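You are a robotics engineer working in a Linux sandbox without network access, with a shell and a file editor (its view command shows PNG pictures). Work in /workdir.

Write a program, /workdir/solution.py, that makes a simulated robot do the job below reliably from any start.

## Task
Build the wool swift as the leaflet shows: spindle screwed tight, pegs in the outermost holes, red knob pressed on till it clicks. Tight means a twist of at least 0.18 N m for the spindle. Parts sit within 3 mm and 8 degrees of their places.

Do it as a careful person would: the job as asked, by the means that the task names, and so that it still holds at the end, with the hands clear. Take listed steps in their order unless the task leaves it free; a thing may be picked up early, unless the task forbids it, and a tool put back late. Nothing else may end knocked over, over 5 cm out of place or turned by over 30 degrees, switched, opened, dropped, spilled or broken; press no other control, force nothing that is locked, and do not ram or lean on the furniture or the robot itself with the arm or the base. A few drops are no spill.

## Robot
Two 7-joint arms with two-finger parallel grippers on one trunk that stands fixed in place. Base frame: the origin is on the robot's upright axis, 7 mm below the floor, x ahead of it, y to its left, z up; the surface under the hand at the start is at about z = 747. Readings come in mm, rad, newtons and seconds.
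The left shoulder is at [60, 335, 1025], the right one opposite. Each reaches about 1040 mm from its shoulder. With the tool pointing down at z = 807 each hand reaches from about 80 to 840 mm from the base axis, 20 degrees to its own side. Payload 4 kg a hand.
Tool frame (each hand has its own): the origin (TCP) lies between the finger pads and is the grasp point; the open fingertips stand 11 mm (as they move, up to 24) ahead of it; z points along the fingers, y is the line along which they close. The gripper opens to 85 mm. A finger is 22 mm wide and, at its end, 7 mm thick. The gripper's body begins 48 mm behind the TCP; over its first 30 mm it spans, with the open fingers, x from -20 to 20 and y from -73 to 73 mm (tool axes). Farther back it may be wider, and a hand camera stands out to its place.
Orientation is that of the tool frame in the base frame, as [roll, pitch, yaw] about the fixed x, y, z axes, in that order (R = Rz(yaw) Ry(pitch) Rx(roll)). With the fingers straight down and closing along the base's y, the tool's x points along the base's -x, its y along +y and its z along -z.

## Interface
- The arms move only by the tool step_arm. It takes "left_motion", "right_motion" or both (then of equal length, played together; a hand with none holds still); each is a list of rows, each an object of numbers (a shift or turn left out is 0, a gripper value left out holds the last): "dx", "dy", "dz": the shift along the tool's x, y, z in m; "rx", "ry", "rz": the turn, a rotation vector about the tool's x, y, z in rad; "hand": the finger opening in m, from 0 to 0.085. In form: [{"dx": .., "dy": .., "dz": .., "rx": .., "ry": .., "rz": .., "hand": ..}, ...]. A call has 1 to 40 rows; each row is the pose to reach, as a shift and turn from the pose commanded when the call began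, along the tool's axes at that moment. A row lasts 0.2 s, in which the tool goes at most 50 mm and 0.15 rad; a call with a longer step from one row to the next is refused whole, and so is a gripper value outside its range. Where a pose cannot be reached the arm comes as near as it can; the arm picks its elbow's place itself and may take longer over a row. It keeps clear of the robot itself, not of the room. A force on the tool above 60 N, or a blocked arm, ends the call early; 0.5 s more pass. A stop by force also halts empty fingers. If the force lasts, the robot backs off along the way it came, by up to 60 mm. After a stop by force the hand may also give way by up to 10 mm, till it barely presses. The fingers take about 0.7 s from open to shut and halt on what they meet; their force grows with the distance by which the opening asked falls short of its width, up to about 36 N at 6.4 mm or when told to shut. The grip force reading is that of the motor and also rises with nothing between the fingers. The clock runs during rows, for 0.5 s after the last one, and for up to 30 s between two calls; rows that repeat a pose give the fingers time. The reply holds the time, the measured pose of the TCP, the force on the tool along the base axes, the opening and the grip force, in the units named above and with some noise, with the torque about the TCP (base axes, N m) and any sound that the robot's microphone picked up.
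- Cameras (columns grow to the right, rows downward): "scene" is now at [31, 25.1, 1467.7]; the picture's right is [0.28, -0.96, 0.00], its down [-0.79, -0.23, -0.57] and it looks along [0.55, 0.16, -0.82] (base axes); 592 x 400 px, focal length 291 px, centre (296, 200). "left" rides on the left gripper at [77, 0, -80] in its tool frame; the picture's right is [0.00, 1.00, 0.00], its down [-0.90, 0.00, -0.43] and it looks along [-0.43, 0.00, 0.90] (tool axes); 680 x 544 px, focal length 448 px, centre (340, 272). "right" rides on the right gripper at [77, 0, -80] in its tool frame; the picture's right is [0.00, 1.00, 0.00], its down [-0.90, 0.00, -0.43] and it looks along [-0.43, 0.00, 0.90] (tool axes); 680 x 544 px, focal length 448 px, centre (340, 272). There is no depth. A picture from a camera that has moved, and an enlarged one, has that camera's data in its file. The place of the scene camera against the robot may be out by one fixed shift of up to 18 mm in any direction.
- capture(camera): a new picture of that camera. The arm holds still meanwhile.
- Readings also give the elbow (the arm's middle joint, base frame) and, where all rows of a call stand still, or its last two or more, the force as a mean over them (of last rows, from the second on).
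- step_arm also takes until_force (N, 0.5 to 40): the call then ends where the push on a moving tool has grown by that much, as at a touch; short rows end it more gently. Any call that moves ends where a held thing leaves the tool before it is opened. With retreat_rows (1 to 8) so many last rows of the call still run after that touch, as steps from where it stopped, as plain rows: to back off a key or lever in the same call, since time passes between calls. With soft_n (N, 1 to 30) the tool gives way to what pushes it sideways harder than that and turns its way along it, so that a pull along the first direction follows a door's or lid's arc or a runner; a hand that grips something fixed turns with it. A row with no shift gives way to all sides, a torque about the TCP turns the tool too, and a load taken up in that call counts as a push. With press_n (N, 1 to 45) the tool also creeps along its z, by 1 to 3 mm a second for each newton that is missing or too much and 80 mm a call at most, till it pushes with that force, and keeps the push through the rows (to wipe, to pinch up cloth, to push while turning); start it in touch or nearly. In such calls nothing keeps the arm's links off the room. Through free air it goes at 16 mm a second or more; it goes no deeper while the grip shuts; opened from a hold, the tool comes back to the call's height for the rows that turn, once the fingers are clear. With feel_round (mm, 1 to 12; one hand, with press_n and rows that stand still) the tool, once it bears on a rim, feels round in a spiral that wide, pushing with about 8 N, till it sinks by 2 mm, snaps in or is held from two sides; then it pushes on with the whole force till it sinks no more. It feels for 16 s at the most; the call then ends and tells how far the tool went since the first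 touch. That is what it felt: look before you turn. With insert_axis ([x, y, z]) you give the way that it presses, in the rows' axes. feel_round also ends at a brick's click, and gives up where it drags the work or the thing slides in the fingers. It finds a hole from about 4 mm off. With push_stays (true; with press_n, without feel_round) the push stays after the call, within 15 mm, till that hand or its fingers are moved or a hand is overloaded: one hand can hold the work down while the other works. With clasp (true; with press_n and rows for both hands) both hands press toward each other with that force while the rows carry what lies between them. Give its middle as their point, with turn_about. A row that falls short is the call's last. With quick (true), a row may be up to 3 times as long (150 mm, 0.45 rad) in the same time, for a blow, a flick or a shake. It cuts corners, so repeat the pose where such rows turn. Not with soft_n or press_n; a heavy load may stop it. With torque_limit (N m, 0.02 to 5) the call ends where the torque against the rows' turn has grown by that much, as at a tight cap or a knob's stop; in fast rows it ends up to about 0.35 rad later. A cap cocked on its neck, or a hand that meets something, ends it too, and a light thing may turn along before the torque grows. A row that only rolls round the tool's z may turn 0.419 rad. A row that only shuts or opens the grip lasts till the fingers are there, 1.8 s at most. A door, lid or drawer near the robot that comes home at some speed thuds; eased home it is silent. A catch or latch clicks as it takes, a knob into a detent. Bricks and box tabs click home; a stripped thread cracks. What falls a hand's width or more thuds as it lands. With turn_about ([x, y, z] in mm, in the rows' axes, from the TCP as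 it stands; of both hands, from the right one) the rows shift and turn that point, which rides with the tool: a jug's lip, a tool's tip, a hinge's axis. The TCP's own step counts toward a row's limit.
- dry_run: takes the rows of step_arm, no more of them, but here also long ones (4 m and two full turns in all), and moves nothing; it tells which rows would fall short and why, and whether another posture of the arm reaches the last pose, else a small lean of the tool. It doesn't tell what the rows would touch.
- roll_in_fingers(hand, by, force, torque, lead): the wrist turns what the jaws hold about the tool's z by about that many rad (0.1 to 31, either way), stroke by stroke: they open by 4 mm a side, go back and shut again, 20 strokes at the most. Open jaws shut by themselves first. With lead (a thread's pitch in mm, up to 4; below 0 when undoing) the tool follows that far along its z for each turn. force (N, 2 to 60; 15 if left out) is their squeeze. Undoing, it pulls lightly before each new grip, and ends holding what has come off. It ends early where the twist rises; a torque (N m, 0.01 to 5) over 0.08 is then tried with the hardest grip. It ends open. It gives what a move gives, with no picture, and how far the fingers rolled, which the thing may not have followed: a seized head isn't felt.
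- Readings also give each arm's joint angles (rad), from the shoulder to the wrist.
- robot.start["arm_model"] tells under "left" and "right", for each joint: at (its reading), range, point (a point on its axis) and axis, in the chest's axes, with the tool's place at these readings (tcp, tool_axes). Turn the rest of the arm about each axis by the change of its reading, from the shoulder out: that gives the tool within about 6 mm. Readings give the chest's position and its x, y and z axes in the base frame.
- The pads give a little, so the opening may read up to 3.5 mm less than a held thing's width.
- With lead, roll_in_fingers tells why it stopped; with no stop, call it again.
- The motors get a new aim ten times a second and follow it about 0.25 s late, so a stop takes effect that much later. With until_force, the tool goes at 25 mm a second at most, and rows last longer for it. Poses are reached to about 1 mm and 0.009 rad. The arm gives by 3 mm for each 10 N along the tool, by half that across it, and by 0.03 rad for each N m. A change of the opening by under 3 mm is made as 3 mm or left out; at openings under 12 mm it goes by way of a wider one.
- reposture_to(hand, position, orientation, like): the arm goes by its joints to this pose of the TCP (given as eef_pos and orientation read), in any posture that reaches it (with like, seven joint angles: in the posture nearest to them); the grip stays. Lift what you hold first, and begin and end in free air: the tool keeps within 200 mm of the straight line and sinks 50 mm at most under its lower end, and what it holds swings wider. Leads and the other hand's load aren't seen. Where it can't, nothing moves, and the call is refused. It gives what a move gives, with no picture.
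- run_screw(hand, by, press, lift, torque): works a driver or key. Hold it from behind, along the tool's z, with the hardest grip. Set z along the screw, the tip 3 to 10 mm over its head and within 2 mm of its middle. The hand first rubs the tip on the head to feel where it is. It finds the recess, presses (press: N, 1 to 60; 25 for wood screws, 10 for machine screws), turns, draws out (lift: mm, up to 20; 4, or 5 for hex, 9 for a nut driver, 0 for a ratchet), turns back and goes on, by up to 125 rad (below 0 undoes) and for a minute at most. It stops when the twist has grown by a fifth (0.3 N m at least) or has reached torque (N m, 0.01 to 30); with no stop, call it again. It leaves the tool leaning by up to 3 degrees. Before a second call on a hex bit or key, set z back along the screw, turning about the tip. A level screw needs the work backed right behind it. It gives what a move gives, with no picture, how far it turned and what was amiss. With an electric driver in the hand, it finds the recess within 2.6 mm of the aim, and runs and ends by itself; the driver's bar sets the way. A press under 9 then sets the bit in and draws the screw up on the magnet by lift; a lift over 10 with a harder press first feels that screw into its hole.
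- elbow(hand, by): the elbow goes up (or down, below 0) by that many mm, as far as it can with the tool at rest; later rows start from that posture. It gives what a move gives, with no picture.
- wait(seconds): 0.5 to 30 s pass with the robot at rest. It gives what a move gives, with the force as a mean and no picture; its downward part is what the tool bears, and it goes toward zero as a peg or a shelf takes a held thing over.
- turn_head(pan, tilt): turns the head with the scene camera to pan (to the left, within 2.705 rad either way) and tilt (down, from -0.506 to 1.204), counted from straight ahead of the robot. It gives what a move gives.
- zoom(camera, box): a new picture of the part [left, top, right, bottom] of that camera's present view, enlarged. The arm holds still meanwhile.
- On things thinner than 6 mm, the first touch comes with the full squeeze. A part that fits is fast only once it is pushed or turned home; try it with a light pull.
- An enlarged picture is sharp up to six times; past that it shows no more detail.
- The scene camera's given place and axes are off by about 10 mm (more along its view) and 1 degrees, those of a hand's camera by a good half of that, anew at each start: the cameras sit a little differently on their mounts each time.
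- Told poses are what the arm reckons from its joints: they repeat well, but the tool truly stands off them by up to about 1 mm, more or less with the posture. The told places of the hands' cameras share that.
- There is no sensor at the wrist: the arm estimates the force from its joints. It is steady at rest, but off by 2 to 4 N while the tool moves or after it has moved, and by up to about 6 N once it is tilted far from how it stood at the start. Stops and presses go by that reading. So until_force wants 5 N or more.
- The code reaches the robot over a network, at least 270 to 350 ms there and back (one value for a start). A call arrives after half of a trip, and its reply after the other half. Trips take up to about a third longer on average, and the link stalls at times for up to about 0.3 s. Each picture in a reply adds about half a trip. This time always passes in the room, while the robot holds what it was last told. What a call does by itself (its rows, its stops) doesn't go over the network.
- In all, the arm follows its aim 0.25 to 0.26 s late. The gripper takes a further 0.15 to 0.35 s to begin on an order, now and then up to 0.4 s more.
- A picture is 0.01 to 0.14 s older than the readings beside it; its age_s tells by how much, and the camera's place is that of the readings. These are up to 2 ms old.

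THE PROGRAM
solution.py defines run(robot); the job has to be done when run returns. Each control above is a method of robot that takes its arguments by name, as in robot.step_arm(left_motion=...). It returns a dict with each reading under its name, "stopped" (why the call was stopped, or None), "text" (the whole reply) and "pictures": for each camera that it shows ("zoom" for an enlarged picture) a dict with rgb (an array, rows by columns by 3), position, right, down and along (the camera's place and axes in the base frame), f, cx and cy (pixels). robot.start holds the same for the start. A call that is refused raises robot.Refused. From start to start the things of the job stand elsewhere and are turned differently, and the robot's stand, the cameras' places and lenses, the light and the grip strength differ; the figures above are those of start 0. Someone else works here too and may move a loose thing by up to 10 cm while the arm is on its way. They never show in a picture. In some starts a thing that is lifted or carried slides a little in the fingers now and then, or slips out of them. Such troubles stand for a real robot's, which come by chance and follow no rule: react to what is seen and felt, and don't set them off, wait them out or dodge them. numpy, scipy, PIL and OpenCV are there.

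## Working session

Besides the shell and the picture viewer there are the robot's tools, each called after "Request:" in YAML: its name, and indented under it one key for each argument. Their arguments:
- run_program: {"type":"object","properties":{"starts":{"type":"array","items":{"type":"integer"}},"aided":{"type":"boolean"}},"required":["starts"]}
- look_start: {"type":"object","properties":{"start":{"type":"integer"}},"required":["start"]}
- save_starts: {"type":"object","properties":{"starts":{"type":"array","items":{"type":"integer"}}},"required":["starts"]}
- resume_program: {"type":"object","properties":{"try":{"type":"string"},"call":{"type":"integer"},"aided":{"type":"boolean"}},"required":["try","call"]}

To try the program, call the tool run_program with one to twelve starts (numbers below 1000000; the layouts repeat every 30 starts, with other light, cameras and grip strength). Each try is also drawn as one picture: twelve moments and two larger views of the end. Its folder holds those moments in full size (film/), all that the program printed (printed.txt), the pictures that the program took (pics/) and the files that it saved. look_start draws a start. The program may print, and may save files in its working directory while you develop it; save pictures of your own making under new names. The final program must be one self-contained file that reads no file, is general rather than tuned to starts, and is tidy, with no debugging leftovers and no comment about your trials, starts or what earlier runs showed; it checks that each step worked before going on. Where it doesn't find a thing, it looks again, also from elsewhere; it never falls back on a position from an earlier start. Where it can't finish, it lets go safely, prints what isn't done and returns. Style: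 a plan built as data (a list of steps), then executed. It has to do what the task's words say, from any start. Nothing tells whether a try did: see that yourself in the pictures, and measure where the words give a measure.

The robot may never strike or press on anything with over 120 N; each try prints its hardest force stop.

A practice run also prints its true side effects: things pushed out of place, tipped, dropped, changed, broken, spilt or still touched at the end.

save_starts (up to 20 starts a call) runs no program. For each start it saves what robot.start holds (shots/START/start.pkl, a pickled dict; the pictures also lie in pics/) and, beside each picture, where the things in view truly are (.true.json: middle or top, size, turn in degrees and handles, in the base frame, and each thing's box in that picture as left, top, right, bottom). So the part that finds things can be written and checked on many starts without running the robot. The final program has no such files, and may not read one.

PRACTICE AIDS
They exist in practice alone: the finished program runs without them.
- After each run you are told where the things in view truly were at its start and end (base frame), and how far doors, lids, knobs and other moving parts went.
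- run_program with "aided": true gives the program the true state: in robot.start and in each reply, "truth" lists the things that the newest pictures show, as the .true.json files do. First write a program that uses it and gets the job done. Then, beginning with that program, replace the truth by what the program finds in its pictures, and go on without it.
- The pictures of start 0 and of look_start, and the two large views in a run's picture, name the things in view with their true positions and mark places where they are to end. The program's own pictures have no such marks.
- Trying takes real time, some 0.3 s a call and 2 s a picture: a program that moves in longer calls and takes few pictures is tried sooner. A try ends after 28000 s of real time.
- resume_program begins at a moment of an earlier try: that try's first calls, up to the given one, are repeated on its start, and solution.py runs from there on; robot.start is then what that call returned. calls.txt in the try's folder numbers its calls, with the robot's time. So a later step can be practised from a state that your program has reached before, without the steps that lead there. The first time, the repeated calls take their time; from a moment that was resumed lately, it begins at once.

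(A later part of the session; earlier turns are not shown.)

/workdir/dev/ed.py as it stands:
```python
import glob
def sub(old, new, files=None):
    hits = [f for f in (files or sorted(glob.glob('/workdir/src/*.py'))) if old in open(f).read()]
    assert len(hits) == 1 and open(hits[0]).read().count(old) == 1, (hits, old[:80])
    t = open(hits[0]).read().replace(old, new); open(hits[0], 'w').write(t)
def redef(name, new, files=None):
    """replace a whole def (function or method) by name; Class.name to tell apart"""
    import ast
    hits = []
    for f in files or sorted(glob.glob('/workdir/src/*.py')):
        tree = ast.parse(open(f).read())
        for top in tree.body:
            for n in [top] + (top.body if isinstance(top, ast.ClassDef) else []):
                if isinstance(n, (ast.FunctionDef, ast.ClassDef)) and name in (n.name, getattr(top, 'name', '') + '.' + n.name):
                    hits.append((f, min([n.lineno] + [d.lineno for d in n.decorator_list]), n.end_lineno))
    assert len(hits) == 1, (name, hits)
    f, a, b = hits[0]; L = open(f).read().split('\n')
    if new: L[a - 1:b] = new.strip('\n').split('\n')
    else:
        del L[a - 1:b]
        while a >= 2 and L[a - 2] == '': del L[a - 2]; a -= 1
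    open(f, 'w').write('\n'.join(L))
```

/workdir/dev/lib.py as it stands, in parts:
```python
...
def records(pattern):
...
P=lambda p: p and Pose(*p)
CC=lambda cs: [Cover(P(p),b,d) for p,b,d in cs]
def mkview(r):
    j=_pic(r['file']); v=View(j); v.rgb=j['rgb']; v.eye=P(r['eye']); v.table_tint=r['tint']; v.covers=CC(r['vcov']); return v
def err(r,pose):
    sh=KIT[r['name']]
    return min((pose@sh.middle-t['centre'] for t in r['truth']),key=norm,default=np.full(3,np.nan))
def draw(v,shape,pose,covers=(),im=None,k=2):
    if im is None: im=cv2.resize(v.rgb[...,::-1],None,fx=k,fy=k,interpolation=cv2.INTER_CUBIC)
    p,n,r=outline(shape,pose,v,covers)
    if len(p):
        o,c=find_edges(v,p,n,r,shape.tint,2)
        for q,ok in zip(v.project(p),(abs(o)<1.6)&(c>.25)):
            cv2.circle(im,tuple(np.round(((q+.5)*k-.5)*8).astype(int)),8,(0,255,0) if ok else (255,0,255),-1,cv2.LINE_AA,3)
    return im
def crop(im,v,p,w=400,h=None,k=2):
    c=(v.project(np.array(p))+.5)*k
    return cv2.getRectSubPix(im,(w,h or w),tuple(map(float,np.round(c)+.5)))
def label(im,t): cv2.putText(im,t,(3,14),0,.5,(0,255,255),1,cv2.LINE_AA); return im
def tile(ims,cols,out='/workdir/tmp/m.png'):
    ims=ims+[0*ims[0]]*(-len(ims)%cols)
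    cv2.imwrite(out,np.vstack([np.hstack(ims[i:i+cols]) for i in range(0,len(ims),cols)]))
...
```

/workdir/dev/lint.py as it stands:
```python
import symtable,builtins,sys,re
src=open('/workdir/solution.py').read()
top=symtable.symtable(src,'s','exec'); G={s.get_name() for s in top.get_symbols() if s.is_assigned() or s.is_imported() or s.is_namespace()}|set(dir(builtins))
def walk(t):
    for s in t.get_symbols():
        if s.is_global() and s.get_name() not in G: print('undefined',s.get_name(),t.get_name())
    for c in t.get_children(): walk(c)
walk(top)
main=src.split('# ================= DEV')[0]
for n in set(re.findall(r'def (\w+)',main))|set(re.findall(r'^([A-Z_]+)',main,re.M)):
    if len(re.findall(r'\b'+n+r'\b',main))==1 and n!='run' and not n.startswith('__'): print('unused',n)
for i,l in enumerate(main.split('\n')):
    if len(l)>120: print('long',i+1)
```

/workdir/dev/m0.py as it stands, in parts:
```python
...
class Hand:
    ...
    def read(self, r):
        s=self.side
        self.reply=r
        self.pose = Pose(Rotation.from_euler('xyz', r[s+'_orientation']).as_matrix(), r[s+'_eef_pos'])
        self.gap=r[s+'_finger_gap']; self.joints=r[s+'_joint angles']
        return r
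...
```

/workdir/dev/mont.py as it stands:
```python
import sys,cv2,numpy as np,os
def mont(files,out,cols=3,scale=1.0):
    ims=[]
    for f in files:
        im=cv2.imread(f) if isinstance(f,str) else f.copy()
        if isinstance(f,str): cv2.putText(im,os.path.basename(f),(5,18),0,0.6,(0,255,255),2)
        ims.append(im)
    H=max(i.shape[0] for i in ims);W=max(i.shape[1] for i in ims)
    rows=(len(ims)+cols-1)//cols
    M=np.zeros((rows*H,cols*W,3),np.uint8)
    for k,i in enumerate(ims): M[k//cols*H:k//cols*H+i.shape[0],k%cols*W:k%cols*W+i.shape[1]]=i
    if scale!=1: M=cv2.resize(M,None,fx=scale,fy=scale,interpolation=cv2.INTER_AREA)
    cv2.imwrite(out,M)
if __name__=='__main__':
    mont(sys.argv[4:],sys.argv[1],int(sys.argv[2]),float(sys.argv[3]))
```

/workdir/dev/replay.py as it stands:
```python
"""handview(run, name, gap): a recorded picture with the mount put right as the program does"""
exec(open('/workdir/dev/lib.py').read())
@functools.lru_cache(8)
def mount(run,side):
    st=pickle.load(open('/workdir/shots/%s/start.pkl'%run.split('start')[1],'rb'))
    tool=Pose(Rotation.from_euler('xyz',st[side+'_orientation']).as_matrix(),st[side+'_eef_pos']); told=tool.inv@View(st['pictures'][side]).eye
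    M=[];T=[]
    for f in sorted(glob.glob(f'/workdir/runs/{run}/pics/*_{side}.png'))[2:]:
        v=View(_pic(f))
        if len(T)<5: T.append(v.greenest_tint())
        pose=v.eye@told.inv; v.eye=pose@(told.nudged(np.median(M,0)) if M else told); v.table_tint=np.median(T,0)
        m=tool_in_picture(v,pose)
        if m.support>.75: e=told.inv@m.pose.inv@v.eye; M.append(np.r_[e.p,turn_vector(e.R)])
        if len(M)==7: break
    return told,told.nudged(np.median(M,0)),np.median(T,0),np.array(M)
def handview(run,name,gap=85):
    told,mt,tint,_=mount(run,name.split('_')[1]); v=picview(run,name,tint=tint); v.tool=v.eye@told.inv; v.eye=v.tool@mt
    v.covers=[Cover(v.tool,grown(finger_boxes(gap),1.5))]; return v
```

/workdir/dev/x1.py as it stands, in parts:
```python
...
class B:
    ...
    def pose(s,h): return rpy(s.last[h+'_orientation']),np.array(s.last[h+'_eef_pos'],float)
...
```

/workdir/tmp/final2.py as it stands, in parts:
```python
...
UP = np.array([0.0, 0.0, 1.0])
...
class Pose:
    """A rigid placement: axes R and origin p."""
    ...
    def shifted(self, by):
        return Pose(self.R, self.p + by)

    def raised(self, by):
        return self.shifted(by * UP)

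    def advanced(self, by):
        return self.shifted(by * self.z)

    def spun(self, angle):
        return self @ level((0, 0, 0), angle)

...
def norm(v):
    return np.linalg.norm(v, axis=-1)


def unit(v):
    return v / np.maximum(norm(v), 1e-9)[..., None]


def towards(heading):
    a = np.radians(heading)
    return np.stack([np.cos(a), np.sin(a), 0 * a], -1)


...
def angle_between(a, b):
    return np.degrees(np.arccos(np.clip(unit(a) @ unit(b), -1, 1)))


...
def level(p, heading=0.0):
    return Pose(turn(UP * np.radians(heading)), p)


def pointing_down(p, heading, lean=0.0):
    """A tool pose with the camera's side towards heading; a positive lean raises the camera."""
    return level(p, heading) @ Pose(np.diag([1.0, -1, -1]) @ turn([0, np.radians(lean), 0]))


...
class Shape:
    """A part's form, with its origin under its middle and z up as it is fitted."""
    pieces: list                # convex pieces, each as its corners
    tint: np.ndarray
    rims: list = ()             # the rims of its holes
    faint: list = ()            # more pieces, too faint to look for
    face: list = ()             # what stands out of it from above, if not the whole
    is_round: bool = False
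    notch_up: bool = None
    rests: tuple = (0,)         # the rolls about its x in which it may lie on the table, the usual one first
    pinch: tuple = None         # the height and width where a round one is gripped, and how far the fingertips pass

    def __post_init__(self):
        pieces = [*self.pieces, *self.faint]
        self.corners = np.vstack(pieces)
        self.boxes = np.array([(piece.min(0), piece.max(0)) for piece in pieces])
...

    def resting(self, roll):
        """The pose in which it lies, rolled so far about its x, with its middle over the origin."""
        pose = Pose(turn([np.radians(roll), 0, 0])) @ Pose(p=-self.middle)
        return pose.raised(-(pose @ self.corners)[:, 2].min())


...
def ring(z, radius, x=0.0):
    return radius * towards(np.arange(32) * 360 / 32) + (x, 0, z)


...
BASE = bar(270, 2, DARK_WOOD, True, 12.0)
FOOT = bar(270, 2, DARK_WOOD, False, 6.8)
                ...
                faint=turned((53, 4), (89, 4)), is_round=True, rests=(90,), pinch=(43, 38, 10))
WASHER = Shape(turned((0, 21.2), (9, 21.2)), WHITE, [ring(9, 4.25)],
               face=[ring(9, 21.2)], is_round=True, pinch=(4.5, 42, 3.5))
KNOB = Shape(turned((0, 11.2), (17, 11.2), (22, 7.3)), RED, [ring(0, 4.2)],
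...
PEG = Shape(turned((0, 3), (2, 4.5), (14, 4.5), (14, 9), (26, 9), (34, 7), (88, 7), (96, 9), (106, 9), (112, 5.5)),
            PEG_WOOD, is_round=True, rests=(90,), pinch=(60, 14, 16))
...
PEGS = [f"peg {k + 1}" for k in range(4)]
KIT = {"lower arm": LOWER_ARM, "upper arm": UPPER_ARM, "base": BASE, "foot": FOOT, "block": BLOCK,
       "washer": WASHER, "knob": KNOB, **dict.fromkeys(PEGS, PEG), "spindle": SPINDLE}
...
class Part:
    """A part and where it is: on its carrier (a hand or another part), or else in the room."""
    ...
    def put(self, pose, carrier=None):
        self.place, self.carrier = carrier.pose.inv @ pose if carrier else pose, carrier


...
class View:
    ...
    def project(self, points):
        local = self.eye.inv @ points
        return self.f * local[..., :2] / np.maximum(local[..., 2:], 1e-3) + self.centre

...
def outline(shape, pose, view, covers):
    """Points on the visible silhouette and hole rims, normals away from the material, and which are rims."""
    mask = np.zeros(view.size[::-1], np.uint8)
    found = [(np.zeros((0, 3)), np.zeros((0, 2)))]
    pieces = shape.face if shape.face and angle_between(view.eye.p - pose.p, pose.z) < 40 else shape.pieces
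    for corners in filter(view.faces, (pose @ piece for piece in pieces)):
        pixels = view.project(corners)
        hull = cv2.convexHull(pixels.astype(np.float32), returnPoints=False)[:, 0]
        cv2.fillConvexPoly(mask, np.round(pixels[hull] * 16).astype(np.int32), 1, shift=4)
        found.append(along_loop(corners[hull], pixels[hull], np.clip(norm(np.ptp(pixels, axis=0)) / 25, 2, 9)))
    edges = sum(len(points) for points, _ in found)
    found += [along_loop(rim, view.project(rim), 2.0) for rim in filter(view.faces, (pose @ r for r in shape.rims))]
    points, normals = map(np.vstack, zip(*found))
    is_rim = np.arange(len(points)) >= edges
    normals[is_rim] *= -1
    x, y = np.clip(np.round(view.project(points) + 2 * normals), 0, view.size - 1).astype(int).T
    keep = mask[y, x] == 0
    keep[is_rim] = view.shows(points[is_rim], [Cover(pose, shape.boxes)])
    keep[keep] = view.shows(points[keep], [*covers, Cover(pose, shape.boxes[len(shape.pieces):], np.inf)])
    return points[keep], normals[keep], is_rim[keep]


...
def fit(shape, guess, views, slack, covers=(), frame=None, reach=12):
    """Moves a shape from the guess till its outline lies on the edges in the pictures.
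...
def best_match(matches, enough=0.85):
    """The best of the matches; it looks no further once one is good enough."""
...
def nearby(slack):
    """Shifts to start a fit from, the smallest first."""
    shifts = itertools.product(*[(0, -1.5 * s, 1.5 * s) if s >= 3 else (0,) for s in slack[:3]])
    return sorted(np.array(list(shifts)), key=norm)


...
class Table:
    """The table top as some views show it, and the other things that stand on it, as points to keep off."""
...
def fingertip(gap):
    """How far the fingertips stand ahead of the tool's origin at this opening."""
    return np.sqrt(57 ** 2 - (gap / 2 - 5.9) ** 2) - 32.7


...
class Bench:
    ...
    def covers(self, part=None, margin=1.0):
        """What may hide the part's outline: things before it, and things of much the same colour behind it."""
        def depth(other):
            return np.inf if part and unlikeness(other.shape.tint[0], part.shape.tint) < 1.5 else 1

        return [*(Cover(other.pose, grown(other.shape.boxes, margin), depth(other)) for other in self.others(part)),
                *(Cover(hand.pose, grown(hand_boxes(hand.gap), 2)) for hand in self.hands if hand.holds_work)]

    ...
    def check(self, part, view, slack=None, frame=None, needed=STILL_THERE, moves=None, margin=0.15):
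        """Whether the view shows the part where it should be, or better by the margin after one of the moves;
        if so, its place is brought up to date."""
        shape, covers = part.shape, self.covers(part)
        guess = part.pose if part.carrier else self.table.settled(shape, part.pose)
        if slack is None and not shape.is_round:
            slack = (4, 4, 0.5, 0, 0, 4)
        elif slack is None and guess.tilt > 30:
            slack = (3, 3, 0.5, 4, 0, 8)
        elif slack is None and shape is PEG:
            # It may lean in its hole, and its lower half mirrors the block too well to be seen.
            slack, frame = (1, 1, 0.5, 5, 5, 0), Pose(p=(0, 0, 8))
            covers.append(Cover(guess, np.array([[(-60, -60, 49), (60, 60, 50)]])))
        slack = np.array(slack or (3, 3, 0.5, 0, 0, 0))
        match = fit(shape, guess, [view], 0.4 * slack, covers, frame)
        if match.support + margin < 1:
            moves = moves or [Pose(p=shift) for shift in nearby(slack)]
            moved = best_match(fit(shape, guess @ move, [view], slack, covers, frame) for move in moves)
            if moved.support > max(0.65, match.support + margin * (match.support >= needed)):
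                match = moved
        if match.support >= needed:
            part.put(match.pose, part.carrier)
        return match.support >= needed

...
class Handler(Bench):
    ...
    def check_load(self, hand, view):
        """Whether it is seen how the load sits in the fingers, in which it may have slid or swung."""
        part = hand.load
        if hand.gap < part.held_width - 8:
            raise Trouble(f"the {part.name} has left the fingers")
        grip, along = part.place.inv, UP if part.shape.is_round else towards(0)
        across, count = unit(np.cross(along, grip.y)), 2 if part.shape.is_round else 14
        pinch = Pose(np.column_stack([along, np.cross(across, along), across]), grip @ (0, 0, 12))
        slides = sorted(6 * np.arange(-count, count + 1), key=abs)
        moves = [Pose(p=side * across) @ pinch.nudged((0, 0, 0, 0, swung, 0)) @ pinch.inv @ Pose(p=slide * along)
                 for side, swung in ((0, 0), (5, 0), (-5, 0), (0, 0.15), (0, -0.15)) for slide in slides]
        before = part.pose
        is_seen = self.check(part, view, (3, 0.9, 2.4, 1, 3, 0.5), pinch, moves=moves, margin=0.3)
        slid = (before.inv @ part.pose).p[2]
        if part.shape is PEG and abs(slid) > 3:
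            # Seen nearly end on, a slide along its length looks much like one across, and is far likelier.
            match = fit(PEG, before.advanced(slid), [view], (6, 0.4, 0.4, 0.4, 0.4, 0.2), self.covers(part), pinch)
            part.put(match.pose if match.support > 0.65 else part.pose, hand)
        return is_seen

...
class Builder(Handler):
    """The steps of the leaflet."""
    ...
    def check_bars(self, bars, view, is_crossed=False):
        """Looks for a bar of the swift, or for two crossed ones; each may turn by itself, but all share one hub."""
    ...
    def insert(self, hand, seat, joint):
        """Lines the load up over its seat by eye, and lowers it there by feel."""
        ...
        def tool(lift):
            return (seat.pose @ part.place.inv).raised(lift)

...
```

View /workdir/tmp/m.png

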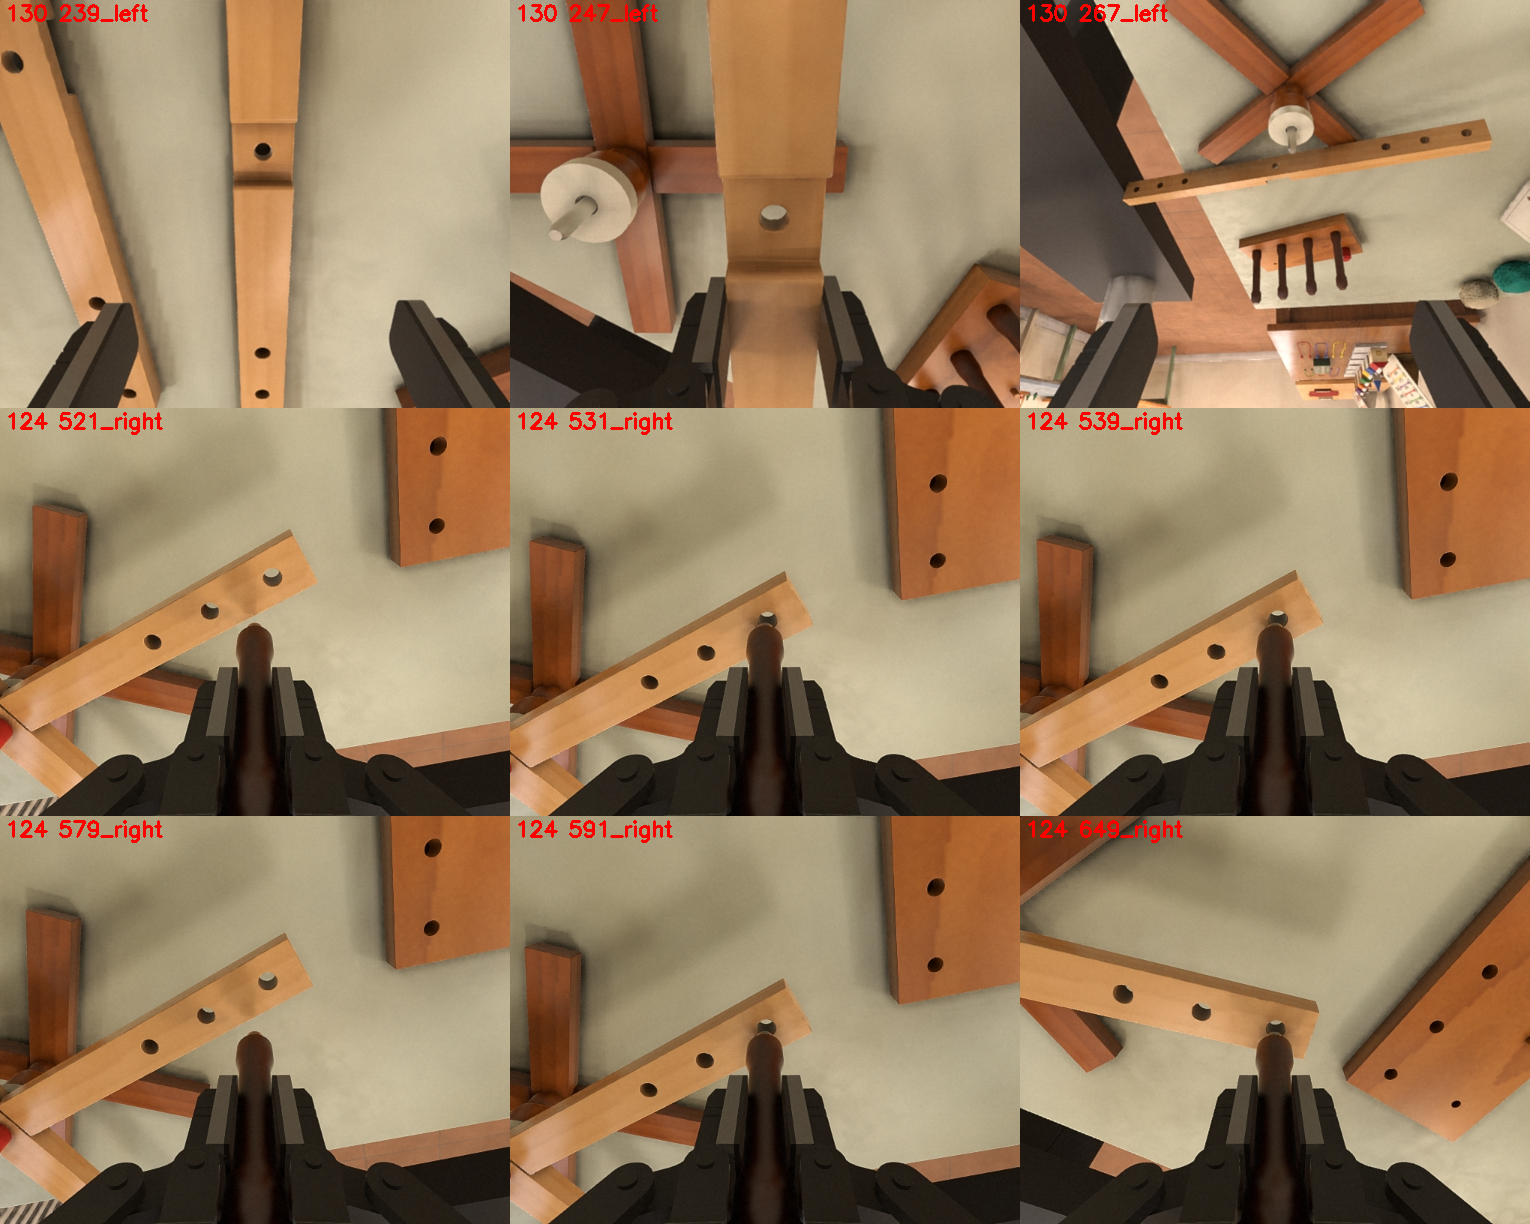

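```bash
cd /workdir && cat > tmp/h8.py <<'E'
exec(open('/workdir/dev/replay.py').read())
run='055_start130'; v=handview(run,'247_left',29)
grip=pointing_down(8*UP-35*towards(0),0,0).advanced(6-fingertip(30)); arm=v.tool@grip.inv
rng=np.random.default_rng(0)
for k in range(10):
    b=Builder.__new__(Builder); b.hands=[]; b.parts={n:Part(n,KIT[n]) for n in KIT}; T=Table.__new__(Table); T.height=736+rng.normal()*.5; b.table=T; b.base=b.parts['base']
    g=level((380.5+rng.normal()*1.5,181+rng.normal()*1.5,T.height),-45+rng.normal()); b.base.put(g)
    for n,p in (('foot',g.spun(90)),('spindle',g.raised(5)),('washer',g.raised(58))): b.parts[n].put(p,b.base)
    b.parts['lower arm'].put(arm)
    r=b.check_bars([b.base],v,True); p1=b.base.pose.p; r2=b.check_bars([b.parts['foot']],v,True); print(g.p,r,p1,r2,b.base.pose.p)
im=draw(v,BASE,b.base.pose,b.covers(b.base),k=1.6); draw(v,FOOT,b.parts['foot'].pose,b.covers(b.parts['foot']),im,k=1.6); draw(v,WASHER,b.parts['washer'].pose,[],im,k=1.6)
for q in v.project(b.base.pose@ring(94,3)): cv2.circle(im,tuple(((q+.5)*1.6).astype(int)),1,(255,0,0))
cv2.imwrite('/workdir/tmp/m.png',im)
E
export OMP_NUM_THREADS=1 OPENBLAS_NUM_THREADS=1; python tmp/h8.py
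```

```text
[380.3  181.96 736.06] True [380.32 181.66 736.07] True [380.83 181.16 736.05]
[381.04 182.96 735.73] True [380.49 181.86 735.77] True [380.93 181.44 735.75]
[378.6  180.07 735.65] True [379.36 180.54 735.64] True [379.61 180.27 735.63]
[380.17 179.13 734.84] True [379.89 179.78 734.81] True [379.29 180.38 734.83]
[380.03 181.62 735.73] True [380.24 181.51 735.73] True [380.62 181.14 735.72]
[382.55 180.   735.94] False [382.55 180.   735.94] True [381.16 181.37 735.98]
[380.64 179.88 736.45] True [380.11 180.23 736.43] True [380.1  180.22 736.42]
[380.83 179.49 735.77] True [380.61 179.44 735.77] True [379.8  180.26 735.8 ]
[381.31 181.32 735.92] True [380.7  181.35 735.91] True [380.83 181.21 735.9 ]
[380.31 182.18 735.67] True [380.27 181.64 735.69] True [380.68 181.23 735.68]
```

View /workdir/tmp/m.png

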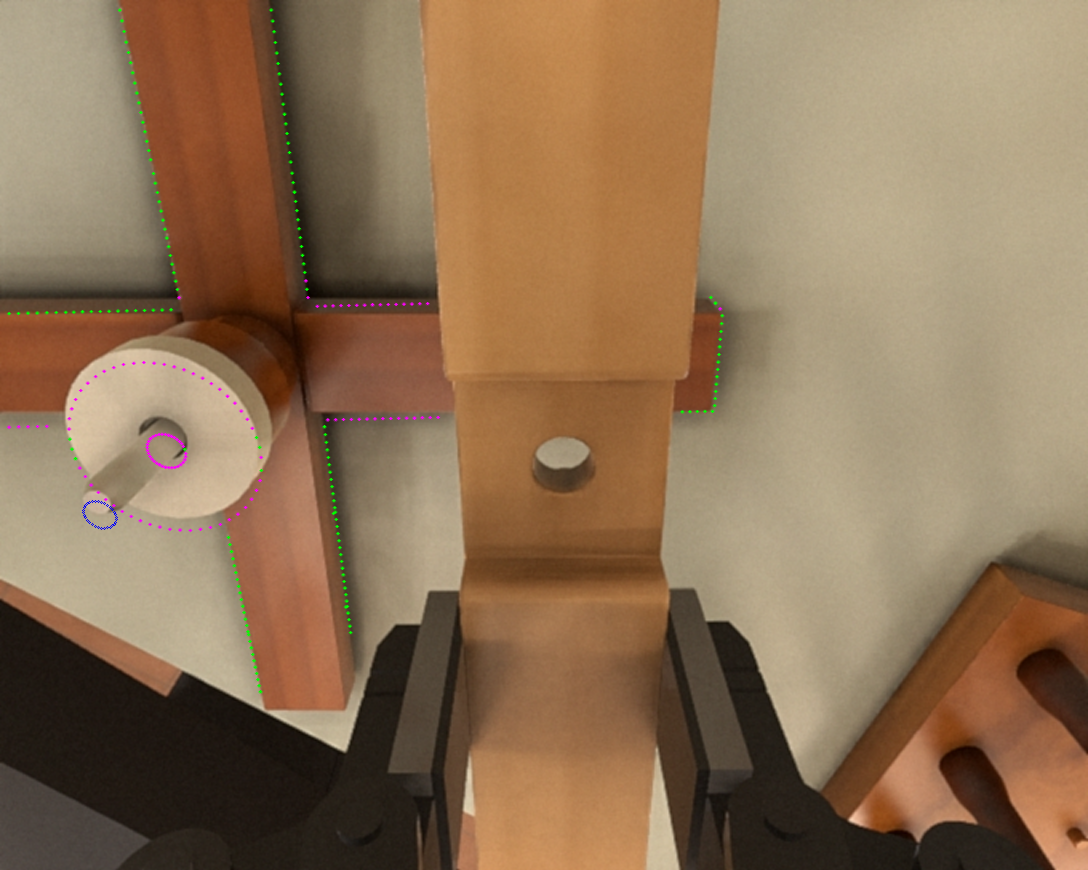

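```bash
cd /workdir && cat > tmp/h9.py <<'E'
exec(open('/workdir/dev/lib.py').read())
def top(s):
    t=copy.copy(s); t.pieces=[p[p[:,2]==p[:,2].max()] for p in s.pieces]; return t
names=sys.argv[1].split(',')
R=[r for r in records('0[45][03-9]*') if r['name'] in names and r['truth'] and not r['held'] and P(r['guess']).tilt<10 and norm(err(r,P(r['guess'])))<6 and 'knob' not in r['step'] or 0]
R=[r for r in R if r['name'] in('base','foot') or 'peg' not in r['step'] or r['n']%4==0]
rng=np.random.default_rng(1); out=[]
def chk(looks,looks2,g,v,sl,cov,fr):
    m=best_match(fit(s,g,[v],.4*sl,cov,fr) for s in looks)
    if m.support+.15<1:
        k=best_match(fit(s,g@Pose(p=d),[v],sl,cov,fr) for d in nearby(sl) for s in looks2)
        if k.support>max(.65,m.support+.15*(m.support>=.45)): m=k
    return m
for r in R:
    s=KIT[r['name']]; t=top(s); sl=np.array(r['slack'])/.4
    if abs(sl[0]-3)<.01: sl[0]=2.5
    if sl[1]<2: continue
    g=P(r['guess']).shifted(np.r_[rng.normal(size=2)*1.5,0]); v=mkview(r); a=(g,v,sl,CC(r['covers']),P(r['frame']))
    m0=chk([s],[s],*a); first_ok=fit(s,g,[v],.4*sl,*a[3:]).support>=.85
    ms=[m0]+([m0,m0] if first_ok else [chk([s,t],[s],*a),chk([s,t],[s,t],*a)])
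    out.append([(m.support,err(r,m.pose)@g.y) for m in ms])
o=np.array(out); print(names,len(o))
for k in range(3):
    ok=o[:,k,0]>=.45; e=abs(o[ok,k,1]); print(k,'fail',(~ok).sum(),'sup',np.percentile(o[ok,k,0],[1,5,25,50]),'err',np.percentile(e,[50,90,97,99,100]),(e>2.2).sum())
E
export OMP_NUM_THREADS=1 OPENBLAS_NUM_THREADS=1; (python tmp/h9.py base,foot > tmp/o1 2>&1 &  python tmp/h9.py "lower arm,upper arm" > tmp/o2 2>&1; wait); cat tmp/o1 tmp/o2
```

```text
['base', 'foot'] 879
0 fail 19 sup [0.52 0.65 0.88 0.97] err [0.52 1.43 1.99 2.44 4.07] 14
1 fail 13 sup [0.65 0.78 0.91 0.98] err [0.54 1.39 1.93 2.22 3.01] 9
2 fail 11 sup [0.66 0.78 0.91 0.98] err [0.54 1.4  1.93 2.3  3.01] 10
['lower arm', 'upper arm'] 337
0 fail 1 sup [0.7  0.81 0.93 0.98] err [0.46 1.25 1.62 2.04 3.18] 2
1 fail 1 sup [0.7  0.81 0.93 0.98] err [0.46 1.25 1.62 2.04 3.18] 2
2 fail 1 sup [0.7  0.81 0.93 0.98] err [0.46 1.25 1.62 2.04 3.18] 2
```

```bash
cd /workdir && cat > tmp/e.py <<'E'
import sys; sys.path.insert(0,'/workdir/dev')
from ed import *
sub('''    face: list = ()             # what stands out of it from above, if not the whole
''','')
sub('''[ring(9, 4.25)],
               face=[ring(9, 21.2)], is_round''','[ring(9, 4.25)], is_round')
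sub('''    def resting(self, roll):''','''    def upper_faces(self):
        """The shape as it looks where its sides are lost in shadow."""
        top = copy.copy(self)
        top.pieces = [piece[piece[:, 2] == piece[:, 2].max()] for piece in self.pieces]
        return top

    def resting(self, roll):''')
sub('''    mask = np.zeros(view.size[::-1], np.uint8)
''','''    if shape is WASHER and angle_between(view.eye.p - pose.p, pose.z) < 40:
        shape = shape.upper_faces()
    mask = np.zeros(view.size[::-1], np.uint8)
''')
sub('''    pieces = shape.face if shape.face and angle_between(view.eye.p - pose.p, pose.z) < 40 else shape.pieces
''','')
sub('(pose @ piece for piece in pieces)):','(pose @ piece for piece in shape.pieces)):')
sub('''        match = fit(shape, guess, [view], 0.4 * slack, covers, frame)
''','''        looks = [shape, shape.upper_faces()] if shape in (BASE, FOOT) and guess.tilt < 1 else [shape]
        match = best_match(fit(look, guess, [view], 0.4 * slack, covers, frame) for look in looks)
''')
sub('''            moved = best_match(fit(shape, guess @ move, [view], slack, covers, frame) for move in moves)
''','''            moved = best_match(fit(look, guess @ move, [view], slack, covers, frame)
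                               for move, look in itertools.product(moves, looks))
''')
E
python tmp/e.py; export OMP_NUM_THREADS=1 OPENBLAS_NUM_THREADS=1; python tmp/h8.py; cat > tmp/h10.py <<'E'
exec(open('/workdir/dev/replay.py').read())
run='055_start124'; ims=[]
grip=pointing_down(60*UP,0,0).advanced(16-fingertip(14))
names=[os.path.basename(f)[:-4] for f in sorted(glob.glob(f'/workdir/runs/{run}/pics/*_right.png'))]
for n in [n for n in names if 440<int(n[:3])<660]:
    v=handview(run,n,13); g=v.tool@grip.inv
    along=UP; across=unit(np.cross(along,grip.y)); pinch=Pose(np.column_stack([along,np.cross(across,along),across]),grip@(0,0,12))
    m=fit(PEG,g,[v],.4*np.array((3,.9,2.4,1,3,.5)),[],pinch)
    ks=[fit(PEG,g.advanced(s),[v],(6,.4,.4,.4,.4,.2),[],pinch) for s in (0,6,-6)]
    print(n,v.tool.p,'%.2f'%m.support,(g.inv@m.pose).p,'|',*['%.2f %s'%(k.support,(g.inv@k.pose).p[::2]) for k in ks])
    if m.support>.3: ims.append(label(crop(draw(v,PEG,m.pose,k=3),v,g.p+10*UP,300,k=3),n))
tile(ims[:10],5)
E
python tmp/h10.py
```

```text
[380.3  181.96 736.06] True [382.44 183.78 736.02] True [382.97 183.24 735.99]
[381.04 182.96 735.73] True [382.39 183.77 735.73] True [382.85 183.3  735.7 ]
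[378.6  180.07 735.65] True [382.22 183.4  735.56] True [382.54 183.08 735.54]
[380.17 179.13 734.84] True [382.91 182.43 734.74] True [382.19 183.15 734.77]
[380.03 181.62 735.73] True [382.36 183.63 735.68] True [382.75 183.22 735.66]
[382.55 180.   735.94] True [382.72 183.6  735.85] True [382.98 183.33 735.83]
[380.64 179.88 736.45] True [382.7  183.86 736.37] True [383.25 183.3  736.33]
[380.83 179.49 735.77] True [382.66 183.57 735.69] True [382.88 183.34 735.68]
[381.31 181.32 735.92] True [382.71 183.47 735.86] True [382.91 183.25 735.84]
[380.31 182.18 735.67] True [382.31 183.69 735.65] True [382.75 183.24 735.63]
443_right [ 502.37 -157.7   919.79] 0.98 [-0.77  0.32  0.28] | 0.98 [-0.02  1.91] 0.98 [0.06 2.35] 0.99 [-0.11  1.48]
451_right [ 523.36 -170.59  882.34] 0.28 [-0.59  0.28  0.23] | 0.58 [-0.07  4.79] 0.50 [0.01 5.52] 0.30 [-0.1   0.81]
457_right [ 493.56 -221.59 1013.72] 0.00 [0. 0. 0.] | 0.00 [0. 0.] 0.00 [0. 6.] 0.00 [ 0. -6.]
476_right [ 608.81 -290.38  891.41] 0.00 [0. 0. 0.] | 0.00 [0. 0.] 0.14 [-0.02  7.97] 0.10 [ 0.01 -5.84]
483_right [ 500.18 -169.35  920.02] 0.95 [-0.47  0.05  0.17] | 0.99 [-0.02  1.05] 0.99 [0.06 1.39] 1.00 [-0.11  0.71]
490_right [ 524.88 -168.03  884.04] 0.34 [-0.39  0.03  0.14] | 0.35 [-0.02  0.91] 0.46 [0.02 4.37] 0.31 [-0.09  0.15]
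495_right [ 494.07 -219.84 1013.49] 0.00 [0. 0. 0.] | 0.00 [0. 0.] 0.00 [0. 6.] 0.17 [ 0.04 -8.13]
513_right [ 657.9  -292.33  891.86] 0.12 [-0.02  0.06 -0.02] | 0.58 [-0.15  9.57] 0.64 [-0.07 10.38] 0.19 [-0.02 -6.22]
521_right [ 503.71 -153.79  918.19] 0.77 [ 1.68  0.06 -0.61] | 0.98 [ 0.05 -4.56] 0.91 [ 0.14 -4.06] 0.98 [-0.03 -5.01]
531_right [ 523.72 -167.29  906.19] 0.63 [ 0.8   0.01 -0.3 ] | 0.70 [ 0.02 -2.17] 0.65 [ 0.11 -1.63] 0.74 [-0.07 -2.7 ]
539_right [ 523.33 -167.49  905.14] 0.66 [ 0.81 -0.   -0.31] | 0.70 [ 0.02 -2.16] 0.69 [ 0.11 -1.73] 0.72 [-0.07 -2.74]
547_right [ 527.38 -171.95  888.98] 0.44 [ 0.5   0.06 -0.19] | 0.54 [ 0.01 -1.59] 0.39 [0.03 3.72] 0.25 [-0.04 -5.42]
579_right [ 503.9  -155.41  920.36] 0.81 [ 1.56  0.09 -0.57] | 0.95 [ 0.05 -4.11] 0.95 [ 0.14 -3.6 ] 0.98 [-0.04 -4.56]
591_right [ 523.75 -168.24  906.72] 0.62 [ 0.6   0.04 -0.22] | 0.70 [ 0.02 -1.66] 0.70 [ 0.11 -1.12] 0.77 [-0.07 -2.41]
599_right [ 522.73 -168.33  905.55] 0.64 [ 0.61  0.02 -0.23] | 0.70 [ 0.02 -1.67] 0.68 [ 0.11 -1.16] 0.74 [-0.07 -2.43]
607_right [ 521.11 -173.52  901.86] 0.62 [ 0.49  0.03 -0.18] | 0.75 [ 0.01 -1.44] 0.64 [ 0.1  -0.81] 0.79 [-0.07 -2.1 ]
639_right [ 500.29 -169.8   921.47] 0.83 [ 1.3   0.13 -0.48] | 0.94 [ 0.04 -3.5 ] 0.97 [ 0.13 -2.99] 0.94 [-0.05 -3.98]
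649_right [ 525.4  -169.72  905.96] 0.55 [ 0.33  0.08 -0.12] | 0.64 [ 0.01 -0.95] 0.53 [ 0.1  -0.36] 0.73 [-0.08 -1.65]
657_right [ 525.21 -169.52  904.88] 0.53 [ 0.22  0.09 -0.08] | 0.64 [ 0.01 -0.66] 0.55 [ 0.1  -0.08] 0.73 [-0.08 -1.41]
```

View /workdir/tmp/m.png

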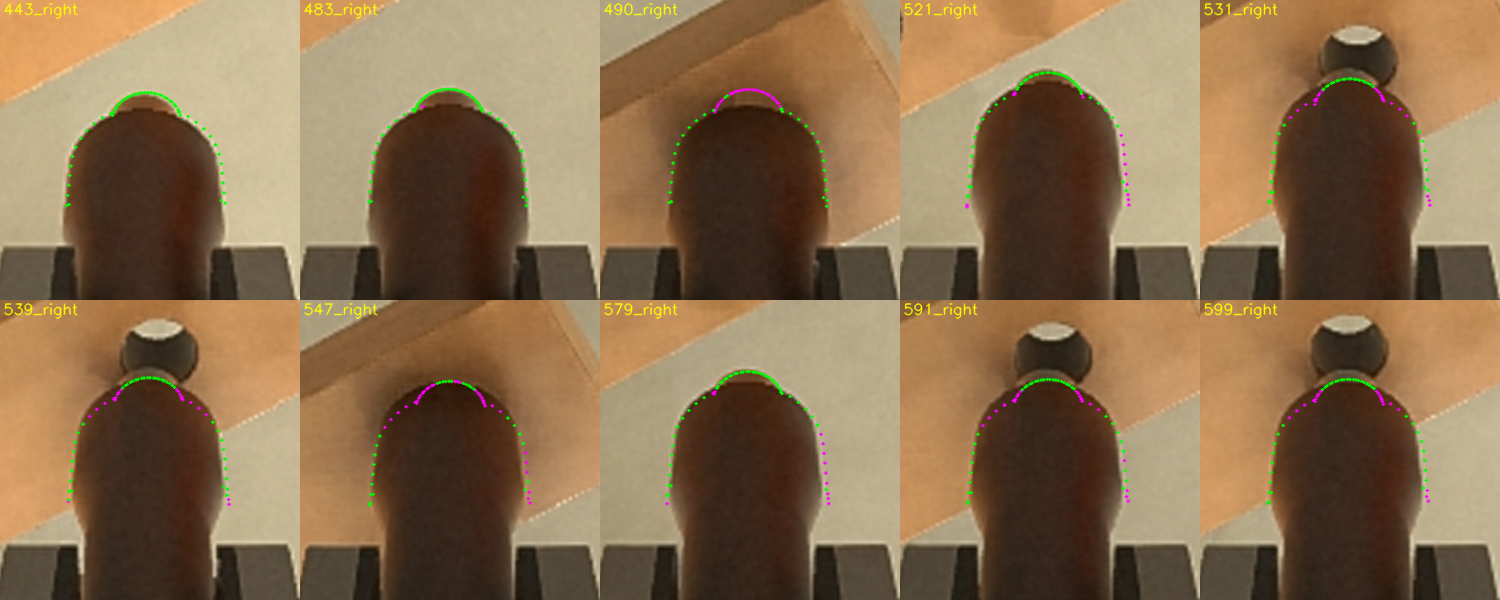

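```bash
cd /workdir && cat > tmp/h11.py <<'E'
exec(open('/workdir/dev/lib.py').read())
R=[r for r in records('0[345]*') if r['name'].startswith('peg') and r['held'] and r['truth'] and r['frame'] and int(r['run'][:3])>=39]
o=[]
for r in R:
    g=P(r['guess']); v=mkview(r); a=CC(r['covers']),P(r['frame'])
    m=fit(PEG,g,[v],r['slack'],*a); k=fit(PEG,g,[v],(6,.4,.4,.4,.4,.2),*a); tx=P(r['tool']).x
    o.append((m.support,k.support,(m.pose.p-g.p)@tx,(g.inv@k.pose).p[2],-err(r,g)@tx,-err(r,g)[2],r['truth'][0]['tilt']))
    if abs(o[-1][3])>2.7: print(r['run'],r['n'],np.array(o[-1]))
o=np.array(o); print(len(o),'sup gen, sup along, across, slide | true across, true slide, tilt'); print(np.percentile(o,[2,10,50,90,98],axis=0)); print(np.corrcoef(o[:,2],o[:,4])[0,1],np.corrcoef(o[:,3],o[:,5])[0,1])
E
export OMP_NUM_THREADS=1 OPENBLAS_NUM_THREADS=1; python tmp/h11.py
```

```text
041_start32 381 [ 0.99  0.99  1.45 -3.4  -0.68 -2.95  1.  ]
041_start32 420 [ 0.74  0.95  0.17 -2.79 -0.8  -1.67  1.  ]
041_start32 465 [ 1.    0.99  1.56 -3.44  0.5  -0.98  1.  ]
041_start35 416 [ 0.4   1.    2.95 -9.16 -0.89 -9.54  0.  ]
041_start38 296 [ 0.99  0.99  1.5  -3.63 -0.18 -2.06  1.  ]
043_start60 525 [ 0.42  0.66  2.5  -7.26 -0.67 -9.86  0.  ]
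043_start63 336 [ 0.99  0.99  1.17 -2.85 -0.35 -2.04  1.  ]
043_start65 408 [ 0.99  0.98 -1.28  2.99 -1.86 -1.45  1.  ]
043_start65 447 [ 0.99  0.96 -1.64  3.81 -2.44 -1.48  2.  ]
043_start71 318 [ 0.98  0.98 -1.18  3.15 -2.69  0.25  1.  ]
043_start71 446 [ 0.99  0.98 -1.23  2.85 -2.89 -0.88  1.  ]
044_start60 394 [ 0.46  0.43 -1.06  2.98 -0.35 -0.02  1.  ]
044_start60 449 [ 0.55  0.7  -1.03  3.39 -1.45 -0.59  0.  ]
044_start60 515 [ 0.82  0.69 -0.51  2.91 -1.15  0.49  0.  ]
044_start60 714 [ 0.    0.11  0.    5.78 -3.22 -1.16  2.  ]
044_start72 391 [ 1.    1.    1.43 -3.44 -1.08 -2.36  1.  ]
044_start73 358 [ 0.96  0.96 -1.81  4.42 -1.78  0.35  1.  ]
044_start73 405 [ 0.96  0.99 -1.36  3.4  -1.14  0.22  0.  ]
044_start73 460 [ 0.98  0.98 -1.32  3.11 -1.05 -0.29  1.  ]
044_start74 335 [ 0.99  0.96 -1.42  3.27 -2.69 -0.37  0.  ]
044_start74 433 [ 0.89  0.85 -1.36  3.25 -2.52  0.85  1.  ]
044_start74 775 [ 0.    0.11  0.    2.72 -2.34 -3.84  4.  ]
045_start79 456 [ 0.93  0.71 -0.6   3.51 -1.14 -1.34  1.  ]
045_start80 403 [ 0.95  0.99  1.43 -3.78 -1.45 -4.61  1.  ]
045_start81 356 [ 0.95  0.99  1.09 -2.96  0.02 -1.19  1.  ]
045_start82 359 [ 1.    1.    1.21 -2.71 -1.04 -2.01  1.  ]
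045_start82 441 [ 1.    0.99  1.48 -3.32 -1.26 -2.45  1.  ]
045_start83 377 [ 0.96  0.98  1.33 -3.25  0.07 -0.78  1.  ]
045_start88 374 [ 0.99  0.99  1.22 -2.86 -1.66 -0.6   1.  ]
045_start88 407 [ 0.99  0.99  1.28 -3.1  -1.97 -1.96  1.  ]
045_start88 447 [ 0.99  0.99  1.55 -3.6  -0.93 -0.62  1.  ]
047_start92 511 [ 0.98  0.99 -1.43  3.23 -2.07 -0.18  0.  ]
047_start95 418 [ 0.99  0.99  1.39 -3.25 -0.03 -0.54  1.  ]
049_start96 368 [ 0.98  0.99  1.68 -4.25  0.79 -1.32  1.  ]
187 sup gen, sup along, across, slide | true across, true slide, tilt
[[ 0.    0.08 -1.38 -3.67 -3.15 -3.42  0.  ]
 [ 0.75  0.79 -0.94 -2.51 -2.28 -1.91  0.  ]
 [ 0.99  0.98  0.04 -0.07 -1.16 -0.83  1.  ]
 [ 1.    0.99  1.06  2.32  0.1   0.42  2.  ]
 [ 1.    1.    1.55  3.43  1.97  1.09  2.  ]]
0.30906675543309603 0.49250833146288275
```

```bash
cd /workdir && cat > tmp/e.py <<'E'
import sys; sys.path.insert(0,'/workdir/dev')
from ed import *
sub('''        slid = (before.inv @ part.pose).p[2]
        if part.shape is PEG and abs(slid) > 3:
            # Seen nearly end on, a slide along its length looks much like one across, and is far likelier.
            match = fit(PEG, before.advanced(slid), [view], (6, 0.4, 0.4, 0.4, 0.4, 0.2), self.covers(part), pinch)
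            part.put(match.pose if match.support > 0.65 else part.pose, hand)
''','''        if part.shape is PEG:
            # Seen nearly end on, a slide along its length looks much like one across, and is far likelier.
            slid = before.advanced((before.inv @ part.pose).p[2])
            match = fit(PEG, slid, [view], (6, 0.4, 0.4, 0.4, 0.4, 0.2), self.covers(part), pinch)
            if match.support > 0.65 and not -3 < (before.inv @ match.pose).p[2] < 5:
                part.put(match.pose, hand)
''')
E
python tmp/e.py && cat src/*.py > solution.py && python -c "import solution" && python dev/lint.py; wc -l solution.py; md5sum solution.py; cp solution.py tmp/final3.py; diff tmp/final2.py tmp/final3.py
```

```text
1852 solution.py
8d1453f610a16801825eaaca4ce11484  solution.py
181d180
<     face: list = ()             # what stands out of it from above, if not the whole
201a201,206
>     def upper_faces(self):
>         """The shape as it looks where its sides are lost in shadow."""
>         top = copy.copy(self)
>         top.pieces = [piece[piece[:, 2] == piece[:, 2].max()] for piece in self.pieces]
>         return top
> 
242,243c247
< WASHER = Shape(turned((0, 21.2), (9, 21.2)), WHITE, [ring(9, 4.25)],
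<                face=[ring(9, 21.2)], is_round=True, pinch=(4.5, 42, 3.5))
---
> WASHER = Shape(turned((0, 21.2), (9, 21.2)), WHITE, [ring(9, 4.25)], is_round=True, pinch=(4.5, 42, 3.5))
352a357,358
>     if shape is WASHER and angle_between(view.eye.p - pose.p, pose.z) < 40:
>         shape = shape.upper_faces()
355,356c361
<     pieces = shape.face if shape.face and angle_between(view.eye.p - pose.p, pose.z) < 40 else shape.pieces
<     for corners in filter(view.faces, (pose @ piece for piece in pieces)):
---
>     for corners in filter(view.faces, (pose @ piece for piece in shape.pieces)):
1017c1022,1023
<         match = fit(shape, guess, [view], 0.4 * slack, covers, frame)
---
>         looks = [shape, shape.upper_faces()] if shape in (BASE, FOOT) and guess.tilt < 1 else [shape]
>         match = best_match(fit(look, guess, [view], 0.4 * slack, covers, frame) for look in looks)
1020c1026,1027
<             moved = best_match(fit(shape, guess @ move, [view], slack, covers, frame) for move in moves)
---
>             moved = best_match(fit(look, guess @ move, [view], slack, covers, frame)
>                                for move, look in itertools.product(moves, looks))
1219,1220c1226
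<         slid = (before.inv @ part.pose).p[2]
<         if part.shape is PEG and abs(slid) > 3:
---
>         if part.shape is PEG:
1222,1223c1228,1231
<             match = fit(PEG, before.advanced(slid), [view], (6, 0.4, 0.4, 0.4, 0.4, 0.2), self.covers(part), pinch)
<             part.put(match.pose if match.support > 0.65 else part.pose, hand)
---
>             slid = before.advanced((before.inv @ part.pose).p[2])
>             match = fit(PEG, slid, [view], (6, 0.4, 0.4, 0.4, 0.4, 0.2), self.covers(part), pinch)
>             if match.support > 0.65 and not -3 < (before.inv @ match.pose).p[2] < 5:
>                 part.put(match.pose, hand)
```

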